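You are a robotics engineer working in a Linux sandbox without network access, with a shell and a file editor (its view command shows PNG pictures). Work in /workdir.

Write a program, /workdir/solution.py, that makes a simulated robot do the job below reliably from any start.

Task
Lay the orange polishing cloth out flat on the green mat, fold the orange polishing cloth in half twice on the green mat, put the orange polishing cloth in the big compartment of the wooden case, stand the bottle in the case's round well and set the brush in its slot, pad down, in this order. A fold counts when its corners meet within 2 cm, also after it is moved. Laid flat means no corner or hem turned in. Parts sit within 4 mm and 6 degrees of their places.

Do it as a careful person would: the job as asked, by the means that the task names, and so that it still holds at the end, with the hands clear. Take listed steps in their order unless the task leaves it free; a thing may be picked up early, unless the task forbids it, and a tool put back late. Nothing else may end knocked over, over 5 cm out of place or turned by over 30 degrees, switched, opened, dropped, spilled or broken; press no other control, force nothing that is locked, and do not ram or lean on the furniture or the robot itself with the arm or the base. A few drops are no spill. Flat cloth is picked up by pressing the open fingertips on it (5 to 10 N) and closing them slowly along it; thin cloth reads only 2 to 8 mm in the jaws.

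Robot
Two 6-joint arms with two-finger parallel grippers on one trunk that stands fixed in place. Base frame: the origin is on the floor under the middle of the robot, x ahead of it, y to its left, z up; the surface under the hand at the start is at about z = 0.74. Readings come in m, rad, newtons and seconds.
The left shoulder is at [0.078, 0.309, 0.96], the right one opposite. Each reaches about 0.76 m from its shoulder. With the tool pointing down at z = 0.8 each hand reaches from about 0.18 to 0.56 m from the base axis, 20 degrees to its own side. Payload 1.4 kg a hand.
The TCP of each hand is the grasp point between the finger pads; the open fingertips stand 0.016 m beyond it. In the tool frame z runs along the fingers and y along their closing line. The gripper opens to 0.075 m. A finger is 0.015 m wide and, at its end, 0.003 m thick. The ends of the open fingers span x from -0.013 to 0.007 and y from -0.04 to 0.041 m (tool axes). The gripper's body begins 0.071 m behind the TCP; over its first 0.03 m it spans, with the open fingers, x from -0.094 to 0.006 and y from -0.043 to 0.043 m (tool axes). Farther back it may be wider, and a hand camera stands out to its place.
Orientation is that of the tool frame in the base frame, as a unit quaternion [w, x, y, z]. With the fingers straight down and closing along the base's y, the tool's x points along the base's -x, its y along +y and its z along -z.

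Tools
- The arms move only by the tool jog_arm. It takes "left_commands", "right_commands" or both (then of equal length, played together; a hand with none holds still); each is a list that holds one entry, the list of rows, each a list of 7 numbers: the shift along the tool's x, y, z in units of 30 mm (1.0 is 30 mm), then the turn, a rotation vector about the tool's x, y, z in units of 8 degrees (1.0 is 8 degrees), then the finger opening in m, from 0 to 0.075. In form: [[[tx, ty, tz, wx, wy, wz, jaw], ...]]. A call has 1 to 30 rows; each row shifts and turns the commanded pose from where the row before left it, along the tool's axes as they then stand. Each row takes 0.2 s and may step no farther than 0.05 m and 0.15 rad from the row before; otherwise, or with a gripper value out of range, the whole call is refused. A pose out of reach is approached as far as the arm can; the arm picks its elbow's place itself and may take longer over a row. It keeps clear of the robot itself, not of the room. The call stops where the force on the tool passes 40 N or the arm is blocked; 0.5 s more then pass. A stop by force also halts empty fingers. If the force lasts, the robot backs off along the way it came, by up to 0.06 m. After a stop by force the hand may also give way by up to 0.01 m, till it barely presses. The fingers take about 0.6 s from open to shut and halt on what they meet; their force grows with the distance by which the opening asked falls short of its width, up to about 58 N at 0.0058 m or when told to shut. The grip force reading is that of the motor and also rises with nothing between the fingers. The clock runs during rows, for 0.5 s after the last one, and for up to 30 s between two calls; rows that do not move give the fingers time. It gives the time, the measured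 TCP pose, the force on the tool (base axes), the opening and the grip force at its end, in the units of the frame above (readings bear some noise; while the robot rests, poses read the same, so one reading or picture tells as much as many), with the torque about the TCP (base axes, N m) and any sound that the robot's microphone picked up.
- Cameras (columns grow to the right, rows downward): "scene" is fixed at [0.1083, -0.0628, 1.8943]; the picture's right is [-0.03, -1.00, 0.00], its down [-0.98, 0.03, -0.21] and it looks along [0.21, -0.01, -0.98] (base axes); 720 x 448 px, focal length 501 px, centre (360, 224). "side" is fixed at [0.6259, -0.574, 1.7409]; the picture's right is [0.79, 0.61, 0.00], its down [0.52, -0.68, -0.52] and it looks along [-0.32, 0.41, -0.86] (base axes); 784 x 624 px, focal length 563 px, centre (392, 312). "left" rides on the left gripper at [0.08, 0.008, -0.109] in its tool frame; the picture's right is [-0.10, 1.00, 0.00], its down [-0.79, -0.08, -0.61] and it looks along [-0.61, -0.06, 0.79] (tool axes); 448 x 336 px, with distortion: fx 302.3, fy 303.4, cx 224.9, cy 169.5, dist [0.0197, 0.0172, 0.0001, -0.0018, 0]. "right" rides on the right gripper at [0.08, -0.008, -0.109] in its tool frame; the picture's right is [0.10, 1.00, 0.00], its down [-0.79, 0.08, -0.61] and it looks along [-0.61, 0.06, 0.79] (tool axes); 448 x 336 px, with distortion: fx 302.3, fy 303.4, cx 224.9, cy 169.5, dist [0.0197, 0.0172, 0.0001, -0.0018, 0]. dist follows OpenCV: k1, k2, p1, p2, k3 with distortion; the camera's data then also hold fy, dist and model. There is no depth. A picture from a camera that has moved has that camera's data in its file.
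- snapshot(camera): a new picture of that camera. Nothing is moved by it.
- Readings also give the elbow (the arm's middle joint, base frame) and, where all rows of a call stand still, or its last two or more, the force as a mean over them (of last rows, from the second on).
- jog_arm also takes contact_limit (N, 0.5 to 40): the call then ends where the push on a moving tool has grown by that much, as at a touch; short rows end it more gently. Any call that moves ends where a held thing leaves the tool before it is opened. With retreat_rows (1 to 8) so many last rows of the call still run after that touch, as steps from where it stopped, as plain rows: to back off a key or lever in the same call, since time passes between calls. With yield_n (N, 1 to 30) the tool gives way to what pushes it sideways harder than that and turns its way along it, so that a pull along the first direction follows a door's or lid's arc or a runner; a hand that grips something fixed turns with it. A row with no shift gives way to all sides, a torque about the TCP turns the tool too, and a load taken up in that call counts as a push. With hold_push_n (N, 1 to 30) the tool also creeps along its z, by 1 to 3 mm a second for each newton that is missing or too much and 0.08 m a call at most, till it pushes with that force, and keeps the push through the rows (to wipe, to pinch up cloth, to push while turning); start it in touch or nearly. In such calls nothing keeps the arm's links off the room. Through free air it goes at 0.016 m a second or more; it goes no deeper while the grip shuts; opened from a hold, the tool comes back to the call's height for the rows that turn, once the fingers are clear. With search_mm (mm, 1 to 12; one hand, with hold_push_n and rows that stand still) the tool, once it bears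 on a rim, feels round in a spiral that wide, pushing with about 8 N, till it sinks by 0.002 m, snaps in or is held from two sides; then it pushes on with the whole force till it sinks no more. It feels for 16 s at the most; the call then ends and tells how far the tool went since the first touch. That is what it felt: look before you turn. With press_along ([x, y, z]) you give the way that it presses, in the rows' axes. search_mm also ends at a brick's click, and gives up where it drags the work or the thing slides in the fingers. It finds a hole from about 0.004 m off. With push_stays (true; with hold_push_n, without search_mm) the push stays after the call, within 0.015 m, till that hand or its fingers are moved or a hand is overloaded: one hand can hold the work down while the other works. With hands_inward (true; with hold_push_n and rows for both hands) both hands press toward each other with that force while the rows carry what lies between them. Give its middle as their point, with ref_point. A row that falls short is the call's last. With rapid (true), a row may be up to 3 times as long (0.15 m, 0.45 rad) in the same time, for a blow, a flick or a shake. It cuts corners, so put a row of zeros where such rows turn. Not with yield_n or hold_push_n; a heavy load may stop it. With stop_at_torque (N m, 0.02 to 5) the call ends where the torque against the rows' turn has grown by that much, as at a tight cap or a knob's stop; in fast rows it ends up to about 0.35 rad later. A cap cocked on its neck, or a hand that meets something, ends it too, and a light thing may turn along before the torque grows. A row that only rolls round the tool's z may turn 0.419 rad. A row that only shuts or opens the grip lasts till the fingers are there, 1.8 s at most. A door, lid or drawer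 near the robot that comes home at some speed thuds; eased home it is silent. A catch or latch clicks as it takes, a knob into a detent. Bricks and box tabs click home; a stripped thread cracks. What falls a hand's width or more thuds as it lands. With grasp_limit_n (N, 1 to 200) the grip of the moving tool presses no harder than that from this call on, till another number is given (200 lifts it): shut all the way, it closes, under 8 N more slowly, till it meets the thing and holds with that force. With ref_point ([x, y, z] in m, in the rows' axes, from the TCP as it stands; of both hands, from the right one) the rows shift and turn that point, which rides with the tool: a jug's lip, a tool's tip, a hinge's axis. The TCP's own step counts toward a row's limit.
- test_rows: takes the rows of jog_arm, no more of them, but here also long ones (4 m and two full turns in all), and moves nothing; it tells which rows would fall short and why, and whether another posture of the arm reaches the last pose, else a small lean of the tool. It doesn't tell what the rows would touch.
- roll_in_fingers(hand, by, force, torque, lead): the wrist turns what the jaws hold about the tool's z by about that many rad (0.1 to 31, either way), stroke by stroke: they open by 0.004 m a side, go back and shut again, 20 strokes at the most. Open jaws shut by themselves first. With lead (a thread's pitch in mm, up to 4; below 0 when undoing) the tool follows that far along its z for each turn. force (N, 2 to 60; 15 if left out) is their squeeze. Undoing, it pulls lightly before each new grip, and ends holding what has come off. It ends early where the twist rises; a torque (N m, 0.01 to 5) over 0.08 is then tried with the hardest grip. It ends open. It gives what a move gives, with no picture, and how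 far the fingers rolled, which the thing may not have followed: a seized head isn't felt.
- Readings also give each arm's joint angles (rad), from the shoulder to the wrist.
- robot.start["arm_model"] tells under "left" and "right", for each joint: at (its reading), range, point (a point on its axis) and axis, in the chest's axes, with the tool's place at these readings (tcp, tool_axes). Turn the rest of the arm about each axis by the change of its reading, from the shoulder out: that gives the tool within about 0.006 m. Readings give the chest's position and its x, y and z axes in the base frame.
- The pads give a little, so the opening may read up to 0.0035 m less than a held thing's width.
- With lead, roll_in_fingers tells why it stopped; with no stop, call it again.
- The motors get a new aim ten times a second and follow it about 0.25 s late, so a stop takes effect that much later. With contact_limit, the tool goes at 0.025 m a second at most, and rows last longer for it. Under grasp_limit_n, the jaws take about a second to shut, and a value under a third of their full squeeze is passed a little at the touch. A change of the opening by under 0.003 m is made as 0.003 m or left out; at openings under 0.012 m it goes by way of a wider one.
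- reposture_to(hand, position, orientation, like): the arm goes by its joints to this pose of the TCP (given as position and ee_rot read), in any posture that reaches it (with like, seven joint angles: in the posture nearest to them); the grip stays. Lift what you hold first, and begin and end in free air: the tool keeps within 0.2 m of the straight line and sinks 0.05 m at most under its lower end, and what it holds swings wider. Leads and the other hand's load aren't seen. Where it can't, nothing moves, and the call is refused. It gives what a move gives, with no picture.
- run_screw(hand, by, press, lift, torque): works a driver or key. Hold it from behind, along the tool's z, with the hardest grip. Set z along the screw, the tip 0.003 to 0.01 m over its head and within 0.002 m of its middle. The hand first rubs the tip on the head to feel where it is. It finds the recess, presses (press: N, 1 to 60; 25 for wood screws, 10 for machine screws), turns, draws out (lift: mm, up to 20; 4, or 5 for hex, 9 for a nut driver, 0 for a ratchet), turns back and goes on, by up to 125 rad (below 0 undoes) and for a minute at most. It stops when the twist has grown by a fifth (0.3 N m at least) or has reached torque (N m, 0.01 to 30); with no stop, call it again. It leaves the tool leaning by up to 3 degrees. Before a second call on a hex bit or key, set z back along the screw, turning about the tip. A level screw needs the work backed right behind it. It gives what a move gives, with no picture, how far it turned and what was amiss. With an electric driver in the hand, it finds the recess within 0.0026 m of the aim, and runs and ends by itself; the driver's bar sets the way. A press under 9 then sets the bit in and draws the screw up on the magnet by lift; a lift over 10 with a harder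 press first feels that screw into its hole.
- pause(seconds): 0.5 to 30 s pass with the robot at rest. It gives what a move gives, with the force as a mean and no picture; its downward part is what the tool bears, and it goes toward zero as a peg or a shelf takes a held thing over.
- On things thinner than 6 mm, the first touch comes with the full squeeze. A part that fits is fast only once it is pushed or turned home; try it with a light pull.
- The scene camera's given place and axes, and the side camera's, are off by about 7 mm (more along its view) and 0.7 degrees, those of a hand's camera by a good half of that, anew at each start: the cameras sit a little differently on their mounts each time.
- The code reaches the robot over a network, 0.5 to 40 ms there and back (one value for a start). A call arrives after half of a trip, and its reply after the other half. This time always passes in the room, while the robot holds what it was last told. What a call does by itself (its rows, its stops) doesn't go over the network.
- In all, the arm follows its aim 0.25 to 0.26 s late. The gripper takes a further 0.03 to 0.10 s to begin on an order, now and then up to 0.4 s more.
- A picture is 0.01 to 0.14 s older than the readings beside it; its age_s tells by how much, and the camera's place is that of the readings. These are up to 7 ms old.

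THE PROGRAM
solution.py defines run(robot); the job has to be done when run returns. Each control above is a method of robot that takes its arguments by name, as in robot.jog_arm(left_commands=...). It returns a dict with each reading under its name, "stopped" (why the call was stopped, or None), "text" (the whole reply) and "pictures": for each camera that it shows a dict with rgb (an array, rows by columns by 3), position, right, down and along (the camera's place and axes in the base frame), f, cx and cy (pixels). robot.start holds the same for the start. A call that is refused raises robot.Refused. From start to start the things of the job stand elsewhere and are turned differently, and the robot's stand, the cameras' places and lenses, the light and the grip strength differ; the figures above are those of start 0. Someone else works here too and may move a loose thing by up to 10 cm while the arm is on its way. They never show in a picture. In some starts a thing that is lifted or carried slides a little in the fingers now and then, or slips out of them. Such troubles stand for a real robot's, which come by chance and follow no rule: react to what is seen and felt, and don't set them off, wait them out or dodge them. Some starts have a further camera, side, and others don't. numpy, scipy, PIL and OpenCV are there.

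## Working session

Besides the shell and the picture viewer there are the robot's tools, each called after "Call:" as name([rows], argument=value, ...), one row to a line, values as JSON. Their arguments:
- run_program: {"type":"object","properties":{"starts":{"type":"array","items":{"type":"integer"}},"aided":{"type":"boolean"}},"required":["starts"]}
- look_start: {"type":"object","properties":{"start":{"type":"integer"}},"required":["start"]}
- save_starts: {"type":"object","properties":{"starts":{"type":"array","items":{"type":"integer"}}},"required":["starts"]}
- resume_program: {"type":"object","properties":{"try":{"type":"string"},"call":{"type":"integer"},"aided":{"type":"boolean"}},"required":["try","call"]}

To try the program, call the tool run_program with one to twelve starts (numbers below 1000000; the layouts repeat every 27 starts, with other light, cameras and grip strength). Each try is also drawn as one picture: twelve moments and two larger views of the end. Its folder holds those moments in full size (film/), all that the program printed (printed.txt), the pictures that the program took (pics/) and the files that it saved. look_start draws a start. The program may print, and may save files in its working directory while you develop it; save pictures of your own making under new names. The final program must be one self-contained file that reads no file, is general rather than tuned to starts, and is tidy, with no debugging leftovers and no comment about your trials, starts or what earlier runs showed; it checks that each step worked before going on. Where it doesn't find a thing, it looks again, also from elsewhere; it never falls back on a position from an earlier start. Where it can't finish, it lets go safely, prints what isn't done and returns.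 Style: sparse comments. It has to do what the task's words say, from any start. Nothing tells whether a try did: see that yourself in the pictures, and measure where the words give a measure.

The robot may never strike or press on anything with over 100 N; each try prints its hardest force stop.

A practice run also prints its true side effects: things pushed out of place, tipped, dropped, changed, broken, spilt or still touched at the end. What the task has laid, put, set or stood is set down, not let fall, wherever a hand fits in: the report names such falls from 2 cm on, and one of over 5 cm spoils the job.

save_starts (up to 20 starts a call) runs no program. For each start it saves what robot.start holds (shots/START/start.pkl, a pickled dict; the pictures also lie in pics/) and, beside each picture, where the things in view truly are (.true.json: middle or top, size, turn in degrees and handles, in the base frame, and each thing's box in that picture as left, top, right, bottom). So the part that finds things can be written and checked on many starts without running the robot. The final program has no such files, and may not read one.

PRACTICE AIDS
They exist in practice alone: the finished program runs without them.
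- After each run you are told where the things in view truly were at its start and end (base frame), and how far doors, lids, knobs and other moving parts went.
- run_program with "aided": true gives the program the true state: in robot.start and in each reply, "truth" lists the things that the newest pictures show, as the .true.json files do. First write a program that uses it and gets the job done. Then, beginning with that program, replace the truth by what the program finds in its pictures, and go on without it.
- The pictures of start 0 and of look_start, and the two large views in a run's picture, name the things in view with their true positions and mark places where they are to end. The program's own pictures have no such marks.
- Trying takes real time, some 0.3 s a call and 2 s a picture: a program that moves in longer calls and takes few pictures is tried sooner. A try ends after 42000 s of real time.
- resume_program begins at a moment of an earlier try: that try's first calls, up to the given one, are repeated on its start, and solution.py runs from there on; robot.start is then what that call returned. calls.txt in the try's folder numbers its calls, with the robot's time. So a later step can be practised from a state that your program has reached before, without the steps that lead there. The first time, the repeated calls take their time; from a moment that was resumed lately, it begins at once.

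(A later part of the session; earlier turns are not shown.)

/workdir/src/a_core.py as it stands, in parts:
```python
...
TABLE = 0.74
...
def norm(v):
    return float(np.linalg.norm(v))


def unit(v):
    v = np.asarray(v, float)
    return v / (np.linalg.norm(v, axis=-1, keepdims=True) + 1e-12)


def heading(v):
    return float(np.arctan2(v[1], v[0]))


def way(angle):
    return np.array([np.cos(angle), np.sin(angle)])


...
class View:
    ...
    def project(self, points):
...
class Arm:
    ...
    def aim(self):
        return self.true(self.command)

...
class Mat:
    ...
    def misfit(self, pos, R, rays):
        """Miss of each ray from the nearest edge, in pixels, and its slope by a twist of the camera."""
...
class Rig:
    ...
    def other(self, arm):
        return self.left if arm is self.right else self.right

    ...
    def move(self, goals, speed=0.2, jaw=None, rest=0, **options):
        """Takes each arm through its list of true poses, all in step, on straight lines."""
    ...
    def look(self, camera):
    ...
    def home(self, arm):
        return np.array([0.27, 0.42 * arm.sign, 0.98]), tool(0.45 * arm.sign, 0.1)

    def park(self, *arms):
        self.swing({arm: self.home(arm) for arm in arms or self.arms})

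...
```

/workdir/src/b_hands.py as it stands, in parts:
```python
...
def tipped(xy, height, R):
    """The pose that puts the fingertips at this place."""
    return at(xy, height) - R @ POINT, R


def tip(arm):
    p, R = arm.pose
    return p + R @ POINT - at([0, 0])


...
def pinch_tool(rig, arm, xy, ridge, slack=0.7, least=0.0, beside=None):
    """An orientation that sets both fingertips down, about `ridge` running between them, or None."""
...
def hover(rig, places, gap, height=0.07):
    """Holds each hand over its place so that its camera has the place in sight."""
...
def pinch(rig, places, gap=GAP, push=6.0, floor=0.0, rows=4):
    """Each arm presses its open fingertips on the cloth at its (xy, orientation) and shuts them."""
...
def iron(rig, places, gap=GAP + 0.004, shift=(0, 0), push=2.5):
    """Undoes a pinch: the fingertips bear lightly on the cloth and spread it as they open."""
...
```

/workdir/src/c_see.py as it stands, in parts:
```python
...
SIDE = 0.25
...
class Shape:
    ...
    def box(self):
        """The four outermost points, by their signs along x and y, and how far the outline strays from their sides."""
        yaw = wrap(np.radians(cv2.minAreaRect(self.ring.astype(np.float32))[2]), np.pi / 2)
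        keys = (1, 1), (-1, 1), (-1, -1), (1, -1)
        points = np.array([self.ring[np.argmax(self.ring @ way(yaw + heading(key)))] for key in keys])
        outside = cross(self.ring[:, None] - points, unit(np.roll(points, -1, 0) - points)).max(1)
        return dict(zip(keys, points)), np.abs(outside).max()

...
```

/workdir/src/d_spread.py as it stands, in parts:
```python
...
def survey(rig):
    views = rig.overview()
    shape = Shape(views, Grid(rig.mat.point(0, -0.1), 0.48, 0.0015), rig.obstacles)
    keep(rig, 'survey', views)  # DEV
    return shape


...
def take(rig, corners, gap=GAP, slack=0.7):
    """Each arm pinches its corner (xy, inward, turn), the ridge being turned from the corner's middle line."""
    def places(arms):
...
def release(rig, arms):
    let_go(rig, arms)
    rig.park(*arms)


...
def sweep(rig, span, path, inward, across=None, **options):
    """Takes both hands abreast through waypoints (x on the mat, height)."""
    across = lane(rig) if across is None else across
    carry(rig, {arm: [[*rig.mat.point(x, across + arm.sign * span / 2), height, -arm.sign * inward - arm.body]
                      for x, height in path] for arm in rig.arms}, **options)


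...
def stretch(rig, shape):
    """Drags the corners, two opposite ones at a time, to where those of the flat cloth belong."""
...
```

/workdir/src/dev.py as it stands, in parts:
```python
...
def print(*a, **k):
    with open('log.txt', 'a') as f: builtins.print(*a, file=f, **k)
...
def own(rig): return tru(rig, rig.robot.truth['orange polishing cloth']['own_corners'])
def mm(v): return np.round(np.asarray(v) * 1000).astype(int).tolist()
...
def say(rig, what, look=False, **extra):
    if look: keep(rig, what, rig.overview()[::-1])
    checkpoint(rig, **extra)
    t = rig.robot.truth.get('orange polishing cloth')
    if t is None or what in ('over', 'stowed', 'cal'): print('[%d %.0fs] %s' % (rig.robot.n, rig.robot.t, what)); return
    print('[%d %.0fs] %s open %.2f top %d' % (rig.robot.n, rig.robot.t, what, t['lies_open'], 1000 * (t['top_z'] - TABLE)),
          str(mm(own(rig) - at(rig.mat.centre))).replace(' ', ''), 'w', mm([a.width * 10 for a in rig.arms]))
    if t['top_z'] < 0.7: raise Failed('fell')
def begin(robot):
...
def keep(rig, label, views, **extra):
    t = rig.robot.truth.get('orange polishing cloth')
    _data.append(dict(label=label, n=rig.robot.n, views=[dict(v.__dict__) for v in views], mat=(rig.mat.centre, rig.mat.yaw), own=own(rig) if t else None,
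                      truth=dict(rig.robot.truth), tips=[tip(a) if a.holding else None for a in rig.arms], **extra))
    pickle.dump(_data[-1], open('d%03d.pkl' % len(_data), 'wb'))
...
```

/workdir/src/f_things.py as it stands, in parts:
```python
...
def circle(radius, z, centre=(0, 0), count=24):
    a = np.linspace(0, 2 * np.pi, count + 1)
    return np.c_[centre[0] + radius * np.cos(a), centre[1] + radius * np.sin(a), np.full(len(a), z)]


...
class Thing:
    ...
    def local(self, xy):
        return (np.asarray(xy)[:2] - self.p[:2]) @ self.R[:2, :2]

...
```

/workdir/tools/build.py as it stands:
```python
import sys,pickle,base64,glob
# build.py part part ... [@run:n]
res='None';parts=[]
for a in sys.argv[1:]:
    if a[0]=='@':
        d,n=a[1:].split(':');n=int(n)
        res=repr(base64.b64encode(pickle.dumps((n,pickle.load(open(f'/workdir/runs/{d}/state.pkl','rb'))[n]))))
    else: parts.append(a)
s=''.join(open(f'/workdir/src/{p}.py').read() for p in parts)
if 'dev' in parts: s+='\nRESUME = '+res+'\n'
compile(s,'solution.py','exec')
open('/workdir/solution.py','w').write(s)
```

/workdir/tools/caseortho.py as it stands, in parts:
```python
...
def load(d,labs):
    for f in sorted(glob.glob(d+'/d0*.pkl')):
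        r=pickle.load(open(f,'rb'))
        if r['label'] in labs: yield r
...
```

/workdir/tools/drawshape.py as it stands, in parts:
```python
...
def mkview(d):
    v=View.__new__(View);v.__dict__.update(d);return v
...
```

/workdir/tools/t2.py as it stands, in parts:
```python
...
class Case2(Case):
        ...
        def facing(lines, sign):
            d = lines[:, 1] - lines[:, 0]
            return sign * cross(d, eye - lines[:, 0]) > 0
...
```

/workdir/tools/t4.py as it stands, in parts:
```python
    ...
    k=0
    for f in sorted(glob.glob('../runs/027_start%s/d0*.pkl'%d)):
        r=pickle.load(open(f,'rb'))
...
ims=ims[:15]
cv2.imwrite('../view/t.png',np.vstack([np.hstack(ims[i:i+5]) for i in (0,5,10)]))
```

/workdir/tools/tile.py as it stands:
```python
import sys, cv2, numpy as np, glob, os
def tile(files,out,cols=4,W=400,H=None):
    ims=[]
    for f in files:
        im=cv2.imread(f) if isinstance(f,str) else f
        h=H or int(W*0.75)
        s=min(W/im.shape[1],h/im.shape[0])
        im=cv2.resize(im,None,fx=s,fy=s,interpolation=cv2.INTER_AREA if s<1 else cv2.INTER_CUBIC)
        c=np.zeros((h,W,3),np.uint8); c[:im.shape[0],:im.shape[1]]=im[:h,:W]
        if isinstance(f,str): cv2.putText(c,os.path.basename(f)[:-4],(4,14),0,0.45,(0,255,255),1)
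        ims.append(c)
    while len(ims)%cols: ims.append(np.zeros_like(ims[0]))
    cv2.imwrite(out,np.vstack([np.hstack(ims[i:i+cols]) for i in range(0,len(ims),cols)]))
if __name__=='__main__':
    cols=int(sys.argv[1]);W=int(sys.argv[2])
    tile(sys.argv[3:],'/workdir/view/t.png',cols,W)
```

View /workdir/view/t.png

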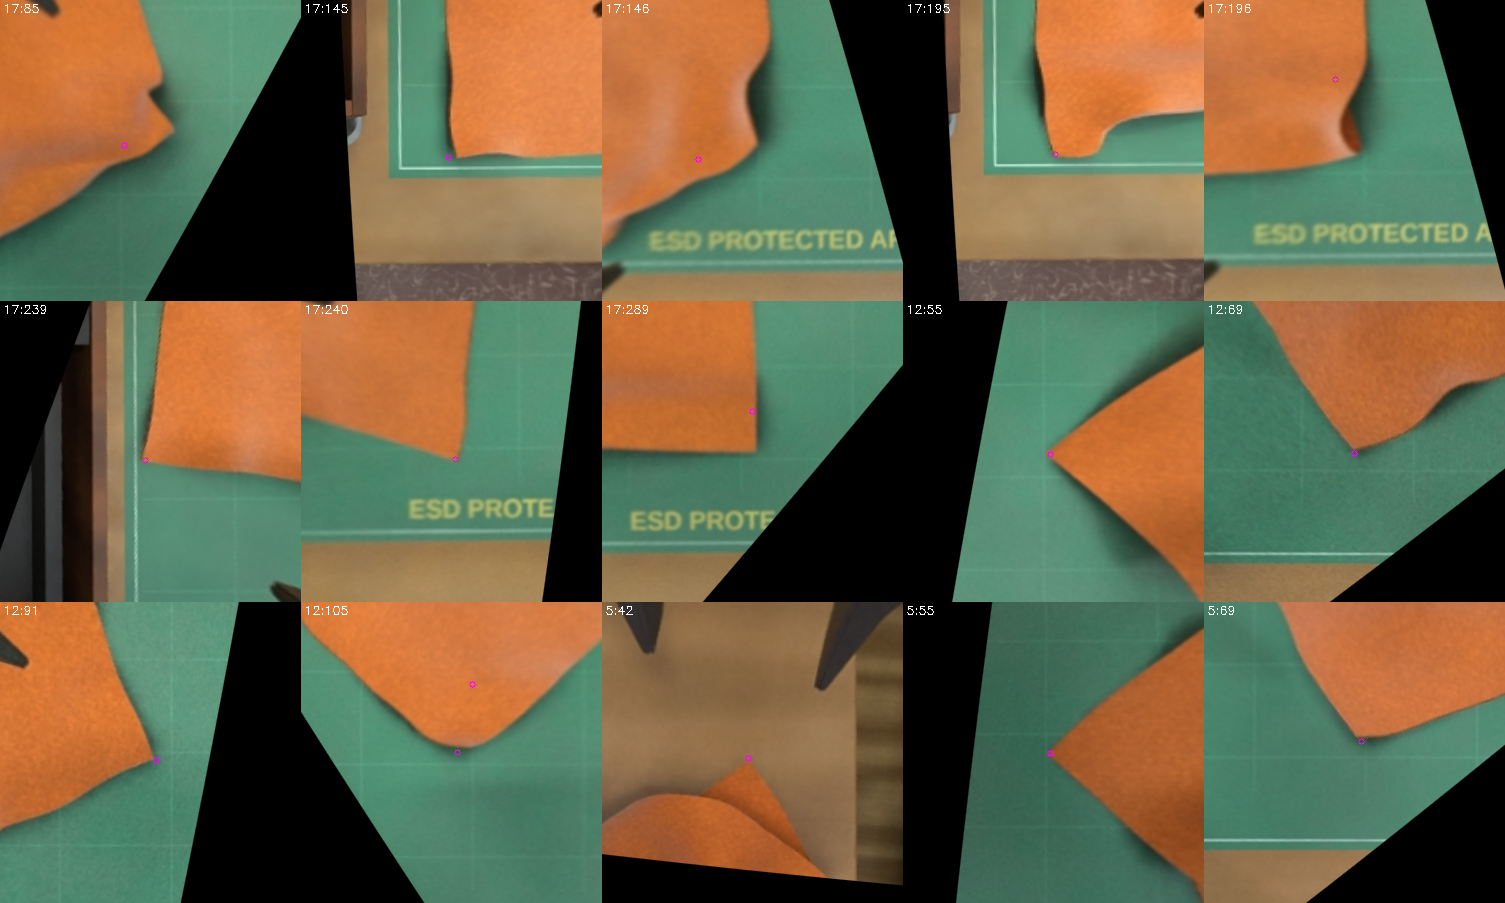

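```bash
cd /workdir && grep -h "trail" runs/027_start*/log.txt | cut -c1-130 | sed 's/ w \[.*//' | head -30; cd tools; cat > t5.py <<'E'
from drawshape import *
ims=[]
for d,n in (('0',135),('0',201),('17',83),('12',168),('0',114),('12',147),('0',180),('12',197)):
    for f in sorted(glob.glob('../runs/027_start%s/d0*.pkl'%d)):
        r=pickle.load(open(f,'rb'))
        if r['label']=='survey' and r['n']==n:
            v=mkview(r['views'][-1]);c=r['own'].mean(0);u=v.project(c[None])[0];h=0.21*v.K[0,0]/np.linalg.norm(c-v.pos);W=370
            M=np.array([[W/2/h,0,W/2-u[0]*W/2/h],[0,W/2/h,W/2-u[1]*W/2/h]])
            im=cv2.warpAffine(v.rgb,M,(W,W),flags=cv2.INTER_CUBIC)[...,::-1].copy()
            for p in v.project(r['own']): cv2.circle(im,tuple((M@[*p,1]).astype(int).tolist()),3,(255,0,255),1)
            cv2.putText(im,'%s:%d'%(d,n),(3,12),0,0.4,(255,255,255),1);ims.append(im)
cv2.imwrite('../view/t.png',np.vstack([np.hstack(ims[:4]),np.hstack(ims[4:])]))
E
python3 t5.py
```

```text
[53 69s] trail right far 0.258 open 0.30 top 41 [[-110,33,10],[-58,-40,1],[56,-164,1],[30,-50,1]]
[114 182s] trail right far 0.310 open 0.41 top 40 [[23,139,12],[10,-38,1],[59,-203,40],[-41,-30,3]]
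[135 215s] trail left far 0.255 open 0.35 top 69 [[69,364,66],[-19,197,1],[16,71,6],[-47,203,32]]
[180 302s] trail right far 0.287 open 0.35 top 34 [[53,-187,34],[16,36,24],[-54,93,1],[-37,-26,5]]
[201 334s] trail left far 0.258 open 0.30 top 78 [[-11,90,1],[36,203,32],[56,346,79],[12,192,5]]
[222 371s] trail right far 0.287 open 0.36 top 25 [[52,-146,11],[11,-47,1],[-117,61,9],[22,-64,1]]
[243 407s] trail left far 0.288 open 0.39 top 70 [[-106,89,16],[51,195,8],[76,355,70],[62,154,1]]
[264 441s] trail right far 0.296 open 0.38 top 37 [[60,-175,36],[18,-2,15],[-115,74,8],[36,-52,1]]
[285 473s] trail left far 0.293 open 0.30 top 72 [[-65,61,22],[24,179,34],[61,355,73],[29,176,1]]
[306 512s] trail right far 0.304 open 0.38 top 28 [[-2,-168,1],[-37,-27,1],[-2,128,14],[-5,-67,9]]
[327 549s] trail left far 0.302 open 0.32 top 73 [[-47,45,1],[12,183,26],[52,347,74],[-11,151,15]]
[348 591s] trail right far 0.298 open 0.36 top 39 [[65,-197,27],[5,-33,9],[-6,122,19],[-29,-73,1]]
EXC <run_path>.Failed: dev limit [('main', 1155), ('spread', 1064), ('second_corner', 997), ('trail', 952), ('carry', 661), ('move
[53 77s] trail right far 0.235 open 0.31 top 47 [[-28,-46,1],[-67,-117,2],[67,-283,1],[57,-177,1]]
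[89 127s] trail left far 0.310 open 0.55 top 73 [[44,235,74],[-9,93,1],[-41,-85,7],[-26,69,1]]
[147 234s] trail right far 0.298 open 0.47 top 42 [[21,43,6],[-36,-153,1],[44,-273,42],[-10,-129,12]]
[168 267s] trail left far 0.306 open 0.43 top 66 [[63,249,60],[-46,88,0],[-10,-85,16],[-43,88,8]]
[197 324s] trail right far 0.301 open 0.48 top 37 [[60,47,16],[-69,-114,1],[64,-286,24],[-32,-129,9]]
[243 415s] trail right far 0.270 open 0.38 top 42 [[66,-314,28],[30,-109,1],[-112,-47,11],[-7,-121,2]]
[264 453s] trail left far 0.248 open 0.31 top 66 [[6,-34,14],[-58,101,1],[71,254,59],[-48,91,12]]
[285 485s] trail right far 0.268 open 0.35 top 40 [[67,-288,40],[-25,-105,5],[-99,-46,3],[24,-181,8]]
[306 519s] trail left far 0.274 open 0.26 top 63 [[-26,-56,7],[-52,84,1],[76,229,63],[-38,72,11]]
[327 556s] trail right far 0.325 open 0.36 top 39 [[64,-288,39],[-51,-159,4],[4,60,1],[-42,-140,10]]
[62 91s] trail right far 0.262 open 0.40 top 46 [[67,-107,1],[-38,29,7],[18,-80,1],[60,-227,21]]
[83 124s] trail left far 0.268 open 0.45 top 66 [[-41,57,1],[72,248,66],[-13,110,1],[-56,-3,1]]
[300 533s] trail right far 0.274 open 0.37 top 32 [[64,-256,14],[-50,-88,1],[-34,39,6],[-32,-99,1]]
[321 572s] trail left far 0.295 open 0.42 top 66 [[34,-70,1],[-11,102,1],[59,249,52],[-31,74,0]]
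[53 68s] trail right far 0.248 open 0.38 top 40 [[-15,22,1],[-59,-31,3],[56,-122,1],[72,-160,1]]
[53 76s] trail right far 0.266 open 0.39 top 43 [[-8,-45,1],[-79,-112,3],[44,-258,1],[23,-240,1]]
[62 95s] trail right far 0.258 open 0.40 top 53 [[-10,-111,1],[-35,15,1],[-32,-33,1],[70,-249,16]]
```

View /workdir/view/t.png

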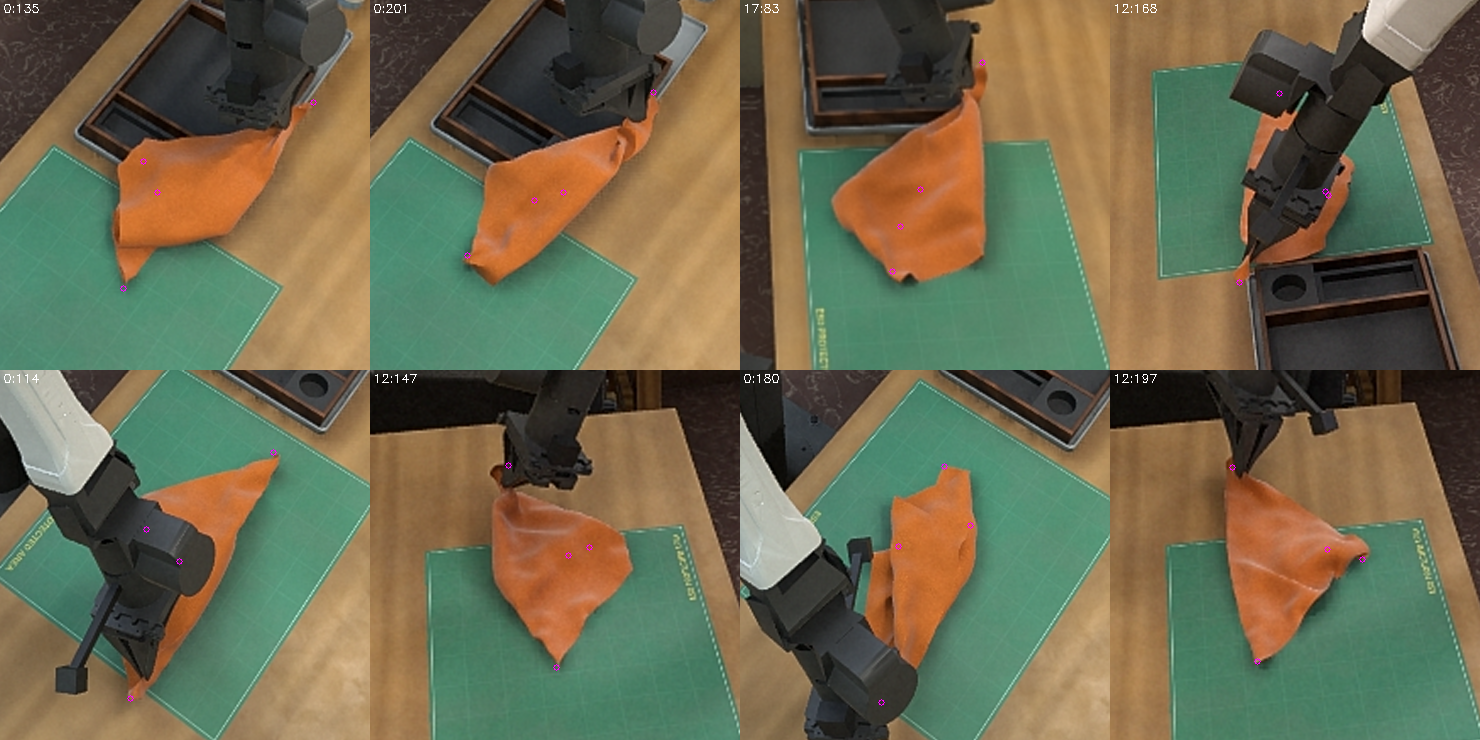

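```bash
cd /workdir && for e in 14 15 17; do echo "--- exp$e"; cat src/exp$e.py; done; for r in runs/02[1-6]_*; do echo "== $r"; grep -v "^  tool" $r/log.txt | cut -c1-140 | head -12; done
```

```text
--- exp14
def main(robot):
    rig = begin(robot); mat = rig.mat
    rig.look('scene')
    mid_fold(rig)
--- exp15
def main(robot):
    rig = begin(robot); mat = rig.mat
    rig.look('scene')
    span = norm(tip(rig.left) - tip(rig.right)); x, y = mat.local((tip(rig.left) + tip(rig.right)) / 2)
    print('span', span)
    for k in range(3):
        rig.grip(rig.arms, 0, 2); say(rig, 'wait', True)
    kw = dict(middle=y, least=0.2, speed=0.1)
    rig.grip(rig.arms, 0, 3, grasp_limit_n=10); say(rig, 'soft', True)
    rig.grip(rig.arms, 0, 3); say(rig, 'soft', True)
    print([a.grip for a in rig.arms])
    for d in (-0.012, 0.008, 0.016, 0):
        edge_path(rig, span + d, [(x, 0.125)], rest=3, **kw)
        say(rig, 'span %.3f' % norm(tip(rig.left) - tip(rig.right)), True)
    rig.grip(rig.arms, 0, 3); say(rig, 'wait', True)
--- exp17
def restore(rig):
    mat = rig.mat
    for k in (1, -1):
        rig.look('scene'); C = by_place(rig)
        strokes = {}
        for arm, key in ((rig.left, (-k, 1)), (rig.right, (k, -1))):
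            goal = mat.point(key[0] * 0.127 - 0.005, key[1] * 0.127 + 0.02)
            inset = -np.array(key) * 0.015
            strokes[arm] = C[key] + inset, goal + inset
        if max(norm(a - b) for a, b in strokes.values()) > 0.008:
            stroke(rig, strokes); rig.park()
def main(robot):
    rig = begin(robot); mat = rig.mat
    rig.look('scene')
    for gap, push, rows in product((0.032, 0.04), (5, 10), (1, 6, 1, 6)):
        C = by_place(rig); places = {}
        for arm in rig.arms:
            inward = unit([1, -arm.sign])
            spot = C[-1, arm.sign] + inward * (gap / 2 + 0.009)
            places[arm] = spot, pinch_tool(rig, arm, spot, heading(inward), 0.1, least=0.3)
        hover(rig, places, gap)
        pinch(rig, places, gap, push, rows=rows)
        w = [a.width for a in rig.arms]
        keep(rig, 'held', [rig.look(rig.left)]); keep(rig, 'held', [rig.look(rig.right)])
        iron(rig, places, gap + 0.004)
        rig.park(); rig.look('scene'); D = by_place(rig)
        print('T gap %d push %d rows %d w %s moved %s' % (gap * 1000, push, rows, mm(np.array(w) * 10), mm([D[-1, s] - C[-1, s] for s in (1, -1)])))
        restore(rig); rig.look('scene')
        if rig.robot.truth['orange polishing cloth']['lies_open'] < 0.9: say(rig, 'spoilt', True); return
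== runs/021_start1
[146 204s] pinched open 0.82 top 35 [[-113,152,1],[106,123,1],[68,-130,1],[-110,-102,3]] w [20, 20]
[149 206s] peak open 0.53 top 101 [[-38,122,60],[90,114,1],[89,-142,1],[-32,-130,70]] w [20, 20]
[152 208s] down open 0.42 top 32 [[29,115,2],[89,114,1],[90,-143,1],[32,-129,3]] w [20, 20]
[155 208s] open open 0.42 top 33 [[32,116,4],[89,114,1],[90,-143,1],[30,-129,5]] w [199, 199]
[158 210s] swept open 0.44 top 18 [[63,120,3],[97,113,1],[90,-143,1],[75,-131,17]] w [199, 199]
[162 215s] free open 0.44 top 18 [[62,120,5],[97,113,1],[90,-143,1],[75,-131,17]] w [199, 199]
== runs/022_start1
[170 228s] unroll open 0.43 top 23 [[104,114,4],[138,104,1],[126,-143,1],[110,-134,4]] w [0, 0]
[177 241s] back open 0.44 top 23 [[104,114,4],[138,104,1],[126,-143,1],[110,-134,4]] w [0, 0]
[184 250s] pinched open 0.43 top 30 [[94,105,2],[128,99,1],[119,-156,1],[93,-142,21]] w [0, 16]
[187 251s] lifted open 0.36 top 89 [[94,104,2],[128,99,1],[77,-144,1],[77,-97,76]] w [0, 16]
[190 253s] down open 0.23 top 34 [[102,106,13],[133,102,1],[62,-35,3],[101,49,16]] w [0, 16]
[195 259s] free open 0.23 top 32 [[101,106,11],[133,101,1],[63,-40,1],[105,51,16]] w [0, 456]
== runs/023_start1
[146 211s] pinched open 0.84 top 29 [[-111,153,2],[90,145,1],[97,-111,1],[-114,-102,1]] w [20, 20]
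[149 215s] hang open 0.17 top 142 [[60,153,15],[86,134,50],[59,-99,22],[55,-104,17]] w [20, 20]
[152 217s] laid open 0.49 top 30 [[36,153,1],[35,120,2],[39,-111,1],[37,-104,1]] w [20, 20]
[155 219s] open open 0.51 top 25 [[36,153,1],[40,117,1],[39,-109,1],[37,-103,1]] w [300, 296]
[159 224s] free open 0.51 top 25 [[36,153,1],[40,117,1],[39,-109,1],[37,-103,1]] w [300, 296]
== runs/024_start1
span 0.2230123821969494
[153 216s] wait open 0.18 top 142 [[59,153,15],[86,135,50],[63,-99,21],[57,-104,17]] w [20, 20]
[156 217s] wait open 0.18 top 142 [[58,153,15],[86,134,50],[63,-99,21],[55,-104,17]] w [20, 20]
[159 218s] wait open 0.18 top 142 [[58,153,15],[86,134,50],[63,-99,21],[56,-104,17]] w [20, 20]
[162 219s] soft open 0.17 top 142 [[57,153,14],[87,134,49],[62,-99,20],[58,-104,17]] w [23, 23]
[165 220s] soft open 0.17 top 142 [[57,153,14],[86,134,49],[61,-99,20],[58,-104,17]] w [23, 23]
[13.6, 13.4]
[168 222s] span 0.215 open 0.17 top 141 [[57,150,8],[83,141,43],[58,-104,19],[58,-107,16]] w [23, 23]
[171 223s] span 0.227 open 0.15 top 137 [[54,154,13],[86,139,46],[50,-99,13],[49,-103,9]] w [23, 23]
[174 224s] span 0.229 open 0.15 top 136 [[51,150,9],[87,138,43],[54,-100,14],[53,-106,11]] w [23, 23]
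[177 226s] span 0.222 open 0.15 top 138 [[57,153,14],[92,137,48],[54,-100,15],[53,-104,11]] w [23, 23]
[180 227s] wait open 0.15 top 138 [[56,153,14],[90,138,48],[53,-100,15],[52,-104,11]] w [23, 23]
== runs/025_start1
[167 239s] smooth open 0.50 top 11 [[35,156,1],[28,148,2],[37,-104,2],[37,-102,1]] w [0, 0]
[174 254s] pinched open 0.40 top 47 [[28,140,1],[27,119,3],[34,-68,2],[32,-72,2]] w [0, 23]
[177 256s] lifted open 0.11 top 147 [[25,63,1],[35,40,23],[40,15,28],[31,11,18]] w [0, 23]
[180 258s] down open 0.20 top 52 [[30,74,1],[44,73,3],[41,58,16],[38,55,18]] w [0, 23]
[185 264s] free open 0.24 top 32 [[30,74,1],[44,73,3],[41,58,16],[38,55,18]] w [0, 456]
== runs/026_start1
T gap 32 push 5 rows 1 w [20, 0] moved [[0, -2], [-7, 5]]
T gap 32 push 5 rows 6 w [16, 0] moved [[-3, 3], [-7, -2]]
T gap 32 push 5 rows 1 w [16, 0] moved [[-5, 1], [-10, 8]]
T gap 32 push 5 rows 6 w [16, 0] moved [[-2, 1], [-12, 0]]
T gap 32 push 10 rows 1 w [16, 0] moved [[-4, -2], [-10, 2]]
T gap 32 push 10 rows 6 w [16, 0] moved [[-6, -1], [-6, 5]]
T gap 32 push 10 rows 1 w [16, 0] moved [[-3, -3], [-10, 1]]
T gap 32 push 10 rows 6 w [16, 0] moved [[-4, 1], [-8, 3]]
   ! stopped 338 stopped in row 3 (right hand): the force on the tool passed its limit at 40 N (the readings are from after the stop); the c
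T gap 40 push 5 rows 1 w [20, 16] moved [[-10, -9], [-11, 2]]
T gap 40 push 5 rows 6 w [20, 16] moved [[-8, -7], [-8, 3]]
T gap 40 push 5 rows 1 w [16, 16] moved [[-7, -6], [-10, 3]]
```

```bash
cd /workdir && cat > src/exp20.py <<'E'
def main(robot):
    rig = begin(robot); mat = rig.mat
    rig.look('scene')
    for gap, push, rows in ((0.03, 3, 4), (0.046, 3, 4), (0.046, 6, 1), (0.03, 6, 4), (0.046, 6, 4), (0.06, 4, 4), (0.06, 9, 4), (0.046, 2, 4)):
        P = own(rig); L = mat.local(P[:, :2]); places = {}; idx = {}
        for arm in rig.arms:
            idx[arm] = np.argsort(-arm.sign * L[:, 1])[:2]
            c = P[idx[arm], :2]
            spot = np.array([c[:, 0].min() - 0.03, arm.sign * (arm.sign * c[:, 1]).min() - arm.sign * (0.012 + gap / 2)])
            places[arm] = spot, pinch_tool(rig, arm, spot, 0, 0.3, least=0.3, beside=rig.home(rig.other(arm)))
        hover(rig, places, gap)
        pinch(rig, places, gap, push, rows=rows)
        for a in rig.arms: a.holding = 0
        rig.move({arm: tipped(xy, 0.05, R) for arm, (xy, R) in places.items()}, speed=0.1, rest=1)
        w = [a.width for a in rig.arms]
        keep(rig, 'up', [rig.look('side')]); Q = own(rig)
        print('T gap %d push %d rows %d w %s z %s' % (gap * 1000, push, rows, mm(np.array(w) * 10), [mm(Q[idx[a], 2] - TABLE) for a in rig.arms]))
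        iron(rig, places, gap + 0.004)
        rig.park(); say(rig, 'free', True)
E
python3 - <<'E'
import pickle
s=pickle.load(open('/workdir/runs/025_start1/state.pkl','rb'));print(s.keys(), s[167].keys())
E
python3 tools/build.py a_core b_hands c_see d_spread f_things g_stow dev exp20 @025_start1:167
```

```text
dict_keys([167, 174, 177, 180, 185]) dict_keys(['mat', 'fixed', 'wood', 'obstacles', 'extra', 'truth', 'arms'])
```

Call:
resume_program(try="runs/025_start1", call=167, aided=true)

```text
start 1: the program ran to its end; ended at 452 s after 105 calls; force stops 0; side effects: none; picture: runs/033_start1/film.png
truly, at the start (base frame, m): orange polishing cloth middle [0.497, -0.466, 0.757], its own corners [[0.425, -0.378, 0.741], [0.483, -0.442, 0.741], [0.597, -0.46, 0.741], [0.466, -0.53, 0.741]], 27% lying open; green mat top [0.525, -0.155, 0.74], turned -90.0 degrees; big compartment of the wooden case top [0.485, 0.198, 0.75], turned -90.0 degrees; cleaner bottle middle [0.554, 0.421, 0.789], turned 162.0 degrees; record brush middle [0.449, 0.332, 0.76], turned -81.0 degrees; cleaning job tray middle [0.485, 0.21, 0.747], turned -90.0 degrees; wooden case middle [0.485, 0.168, 0.758], turned -90.0 degrees
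truly, at the end (base frame, m): orange polishing cloth middle [0.51, -0.131, 0.743], its own corners [[0.573, -0.006, 0.741], [0.564, -0.007, 0.743], [0.57, -0.245, 0.749], [0.574, -0.261, 0.742]], 48% lying open; green mat top [0.525, -0.155, 0.74], turned -90.0 degrees; big compartment of the wooden case top [0.485, 0.198, 0.75], turned -90.0 degrees; cleaner bottle middle [0.554, 0.421, 0.789], turned 162.0 degrees; record brush middle [0.449, 0.332, 0.76], turned -81.0 degrees; cleaning job tray middle [0.485, 0.21, 0.747], turned -90.0 degrees; wooden case middle [0.485, 0.168, 0.758], turned -90.0 degrees
truly, parts that move: channel one fader slides from 0 (shut) to 70 (open) mm: 0 at the start, 0 to 0 on the way, 0 at the end; channel two fader slides from 0 (shut) to 70 (open) mm: 8 at the start, 8 to 8 on the way, 8 at the end; channel three fader slides from 0 (shut) to 70 (open) mm: 4 at the start, 4 to 4 on the way, 4 at the end; channel four fader slides from 0 (shut) to 70 (open) mm: 0 at the start, 0 to 0 on the way, 0 at the end
```

```bash
cd /workdir && cut -c1-150 runs/033_start1/log.txt; L=up H=0.2 python3 tools/side.py 4 340 runs/033_start1
```

```text
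T gap 30 push 3 rows 4 w [0, 0] z [[1, 2], [2, 1]]
[181 259s] free open 0.50 top 9 [[37,155,1],[31,151,2],[34,-104,1],[35,-103,1]] w [339, 339]
T gap 46 push 3 rows 4 w [27, 0] z [[42, 40], [3, 1]]
[194 284s] free open 0.47 top 18 [[42,149,1],[34,155,6],[43,-65,2],[41,-68,2]] w [495, 495]
T gap 46 push 6 rows 1 w [16, 27] z [[45, 1], [14, 24]]
[207 309s] free open 0.49 top 18 [[62,148,1],[39,142,2],[40,-75,6],[37,-79,2]] w [503, 503]
T gap 30 push 6 rows 4 w [20, 16] z [[1, 22], [2, 64]]
[220 335s] free open 0.49 top 17 [[53,163,1],[29,168,2],[41,-73,9],[40,-90,2]] w [343, 335]
T gap 46 push 6 rows 4 w [20, 23] z [[47, 1], [2, 30]]
[233 366s] free open 0.51 top 16 [[54,156,1],[36,159,4],[37,-80,12],[43,-94,2]] w [499, 499]
T gap 60 push 4 rows 4 w [16, 20] z [[7, 1], [2, 37]]
[246 400s] free open 0.51 top 18 [[57,155,1],[29,165,1],[35,-82,15],[40,-97,2]] w [640, 636]
T gap 60 push 9 rows 4 w [20, 20] z [[29, 1], [2, 30]]
[259 422s] free open 0.52 top 18 [[45,160,1],[25,167,1],[43,-82,11],[45,-94,2]] w [636, 636]
T gap 46 push 2 rows 4 w [0, 23] z [[2, 1], [2, 23]]
[272 452s] free open 0.48 top 16 [[49,149,1],[40,148,3],[44,-90,9],[48,-106,2]] w [499, 499]
```

View /workdir/view/t.png

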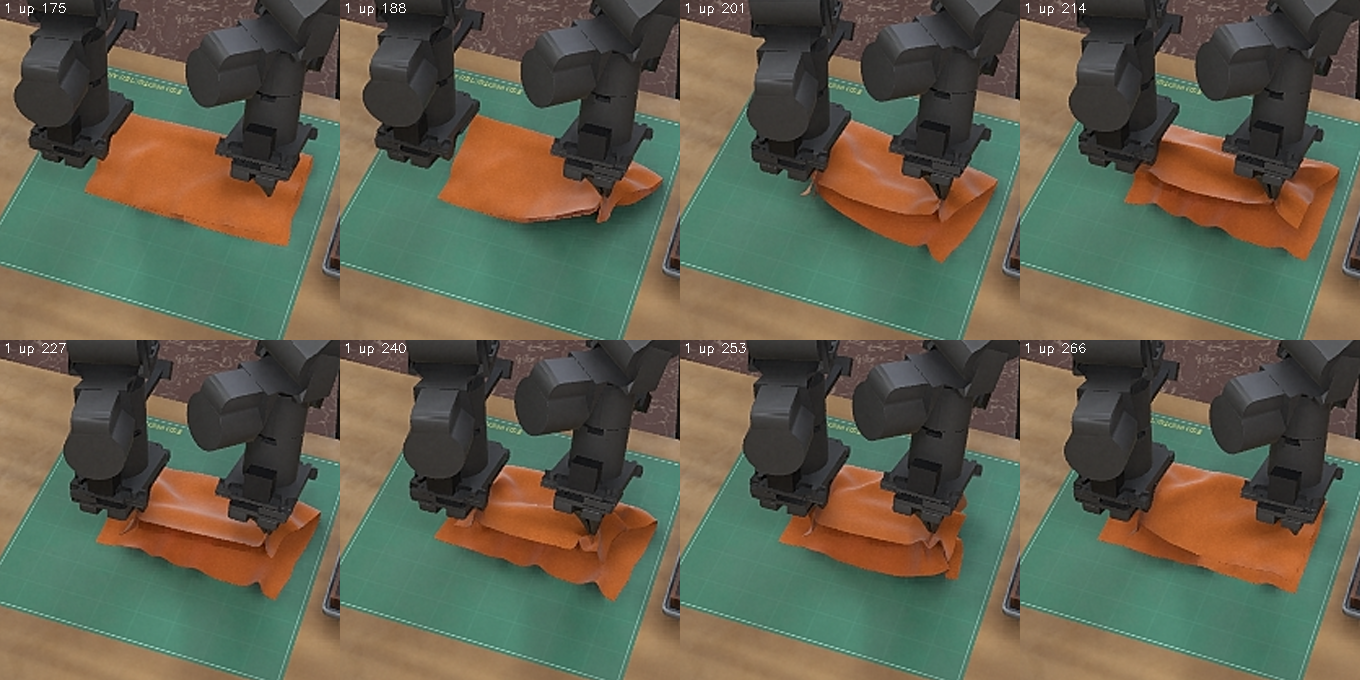

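```bash
cd /workdir && cat > src/exp21.py <<'E'
def put_down2(rig, span, back, high):
    sweep(rig, span, [(-0.085, high)], np.pi / 4, speed=0.15, least=0.4)
    say(rig, '  end', True)
    sweep(rig, span, [(-0.085 + back * 0.25, high * 0.45), (-0.085 + back, 0.006)], np.pi / 4, speed=0.08, least=0.4)
    say(rig, '  back', True)
    places = {}
    for arm in rig.arms:
        xy = tip(arm)[:2]
        places[arm] = xy, pinch_tool(rig, arm, xy, facing(arm.aim[1]), 0.3, 0.3)
    iron(rig, places, shift=(-0.022 - back, 0))
    release(rig, rig.arms)
def main(robot):
    global LIMIT
    LIMIT = 2000
    rig = begin(robot); mat = rig.mat
    shape = survey(rig)
    for back, high in ((0.025, 0.03), (0, 0.015), (0.04, 0.04), (0.025, 0.03), (0.015, 0.02)):
        corners, _ = shape.box()
        along = unit(corners[-1, 1] - corners[-1, -1])
        if not take(rig, {arm: (corners[-1, arm.sign], way(heading(along) - np.pi / 2 - arm.sign * np.pi / 4), -arm.sign * np.pi / 4) for arm in rig.arms}, slack=0.4): break
        span = min(0.238, norm((tip(rig.left) - tip(rig.right))[:2]) + 0.015)
        start = min(0.18, 0.71 - rig.mat.centre[0])
        sweep(rig, span - 0.012, [(0.0, 0.22)], np.pi / 4, least=0.4)
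        sweep(rig, span, [(start, 0.225)], np.pi / 4, least=0.4, rest=2)
        say(rig, '  hang %.3f' % norm(tip(rig.left) - tip(rig.right)))
        sweep(rig, span, [(start + 0.4 * (-0.085 - start), 0.165)], np.pi / 4, speed=0.15, least=0.4)
        put_down2(rig, span, back, high)
        shape = survey(rig)
        say(rig, 'T back %d high %d misfit %d' % (back * 1000, high * 1000, 1000 * shape.misfit((SIDE, SIDE))[2]), True)
        if shape.misfit((SIDE, SIDE))[2] > 0.012: shape = stretch(rig, shape)
E
python3 tools/build.py a_core b_hands c_see d_spread f_things g_stow dev exp21 @027_start8:137
```

```text
(no output)
```

Call:
resume_program(try="runs/027_start8", call=137, aided=true)

```text
start 8: the program ran to its end; ended at 468 s after 167 calls; force stops 0; side effects: none; picture: runs/034_start8/film.png
truly, at the start (base frame, m): orange polishing cloth middle [0.462, -0.385, 0.754], its own corners [[0.44, -0.281, 0.741], [0.469, -0.356, 0.741], [0.56, -0.476, 0.741], [0.374, -0.395, 0.741]], 35% lying open; green mat top [0.425, -0.055, 0.74], turned -90.0 degrees; big compartment of the wooden case top [0.385, 0.298, 0.75], turned -90.0 degrees; cleaner bottle middle [0.453, 0.543, 0.789], turned -13.0 degrees; record brush middle [0.349, 0.432, 0.76], turned -81.0 degrees; cleaning job tray middle [0.385, 0.31, 0.747], turned -90.0 degrees; wooden case middle [0.385, 0.268, 0.758], turned -90.0 degrees
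truly, at the end (base frame, m): orange polishing cloth middle [0.416, -0.026, 0.741], its own corners [[0.289, 0.103, 0.741], [0.542, 0.098, 0.741], [0.539, -0.155, 0.741], [0.287, -0.147, 0.744]], 100% lying open; green mat top [0.425, -0.055, 0.74], turned -90.0 degrees; big compartment of the wooden case top [0.385, 0.298, 0.75], turned -90.0 degrees; cleaner bottle middle [0.453, 0.543, 0.789], turned -13.0 degrees; record brush middle [0.349, 0.432, 0.76], turned -81.0 degrees; cleaning job tray middle [0.385, 0.31, 0.747], turned -90.0 degrees; wooden case middle [0.385, 0.268, 0.758], turned -90.0 degrees; channel one fader middle [0.384, -0.697, 0.789], slid to 0.0 (shut 0.0, open 0.07); channel two fader middle [0.381, -0.728, 0.789], slid to 0.008 (shut 0.0, open 0.07); channel three fader middle [0.366, -0.755, 0.789], slid to 0.004 (shut 0.0, open 0.07); channel four fader middle [0.351, -0.781, 0.789], slid to 0.0 (shut 0.0, open 0.07); channel five fader middle [0.347, -0.812, 0.789], slid to 0.008 (shut 0.0, open 0.07)
truly, parts that move: channel one fader slides from 0 (shut) to 70 (open) mm: 0 at the start, 0 to 0 on the way, 0 at the end; channel two fader slides from 0 (shut) to 70 (open) mm: 8 at the start, 8 to 8 on the way, 8 at the end; channel three fader slides from 0 (shut) to 70 (open) mm: 4 at the start, 4 to 4 on the way, 4 at the end; channel four fader slides from 0 (shut) to 70 (open) mm: 0 at the start, 0 to 0 on the way, 0 at the end; channel five fader slides from 0 (shut) to 70 (open) mm: 8 at the start, 8 to 8 on the way, 8 at the end; channel six fader slides from 0 (shut) to 70 (open) mm: 4 at the start, 4 to 4 on the way, 4 at the end
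```

```bash
cd /workdir && grep -v -E "end|back open" runs/034_start8/log.txt | cut -c1-130; L=T V=1 H=0.19 python3 tools/side.py 5 300 runs/034_start8; cp view/t.png view/a.png; L=end,back H=0.19 python3 tools/side.py 10 300 runs/034_start8; python3 -c "
import cv2,numpy as np
a=cv2.imread('view/a.png');b=cv2.imread('view/t.png')
e=np.hstack([b[:,600*i:600*i+300] for i in range(5)]);k=np.hstack([b[:,600*i+300:600*i+600] for i in range(5)])
cv2.imwrite('view/t.png',np.vstack([e,k,a]))"
```

```text
   take left [-134, 160] c0 miss 3 body 0.8 tilt 0.30 gap 46 w 19
   take right [-132, -89] c3 miss 2 body -0.8 tilt 0.30 gap 46 w 22
[148 249s]   hang 0.234 open 0.14 top 240 [[178,160,213],[175,155,24],[157,-87,30],[178,-95,212]] w [19, 22]
[165 265s] T back 25 high 30 misfit 4 open 0.99 top 7 [[-139,161,1],[114,157,1],[113,-94,1],[-140,-95,2]] w [248, 251]
   take left [-141, 162] c0 miss 2 body 0.8 tilt 0.30 gap 46 w 22
   take right [-140, -96] c3 miss 0 body -0.8 tilt 0.30 gap 46 w 19
[174 288s]   hang 0.237 open 0.14 top 240 [[183,163,213],[180,158,23],[161,-85,29],[177,-92,209]] w [22, 19]
[191 304s] T back 0 high 15 misfit 14 open 0.94 top 20 [[-133,156,1],[117,164,1],[120,-88,1],[-131,-84,1]] w [248, 254]
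[191 304s]   stretch misfit 14 moves 12 open 0.94 top 20 [[-133,156,1],[117,164,1],[120,-88,1],[-131,-84,1]] w [248, 254]
[198 315s]   stretch misfit 14 moves 8 open 0.94 top 19 [[-135,154,1],[115,163,1],[120,-89,1],[-133,-87,1]] w [0, 0]
[205 326s]   stretch misfit 13 moves 9 open 0.95 top 18 [[-135,156,1],[115,163,1],[120,-90,1],[-134,-86,1]] w [0, 0]
[212 337s]   stretch misfit 12 moves 6 open 0.97 top 16 [[-135,156,1],[116,162,1],[118,-91,1],[-137,-90,2]] w [0, 0]
   take left [-137, 158] c0 miss 2 body 0.8 tilt 0.30 gap 46 w 19
   take right [-135, -91] c3 miss 1 body -0.8 tilt 0.30 gap 46 w 22
[228 371s]   hang 0.238 open 0.11 top 242 [[174,164,213],[181,160,28],[159,-85,29],[176,-93,212]] w [19, 22]
[245 387s] T back 40 high 40 misfit 12 open 0.95 top 13 [[-133,163,1],[90,179,1],[121,-73,1],[-133,-91,2]] w [251, 248]
[245 387s]   stretch misfit 12 moves 36 open 0.95 top 13 [[-133,163,1],[90,179,1],[121,-73,1],[-133,-91,2]] w [251, 248]
[252 397s]   stretch misfit 3 moves 9 open 1.00 top 9 [[-134,161,1],[111,168,1],[123,-87,1],[-130,-93,2]] w [0, 0]
   take left [-137, 162] c0 miss 3 body 0.8 tilt 0.30 gap 46 w 22
   take right [-131, -93] c3 miss 0 body -0.8 tilt 0.30 gap 46 w 22
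[261 417s]   hang 0.238 open 0.14 top 243 [[177,160,213],[177,158,26],[156,-88,26],[179,-95,209]] w [22, 22]
[278 433s] T back 25 high 30 misfit 4 open 0.99 top 7 [[-139,161,1],[114,162,1],[119,-90,1],[-134,-91,2]] w [245, 245]
   take left [-141, 162] c0 miss 2 body 0.8 tilt 0.30 gap 46 w 22
   take right [-125, -91] c3 miss 8 body -0.8 tilt 0.30 gap 46 w 22
[287 452s]   hang 0.233 open 0.16 top 240 [[175,157,211],[166,143,25],[139,-99,47],[179,-86,201]] w [22, 22]
[304 468s] T back 15 high 20 misfit 4 open 1.00 top 7 [[-136,158,1],[117,153,1],[114,-100,1],[-138,-92,4]] w [251, 254]
```

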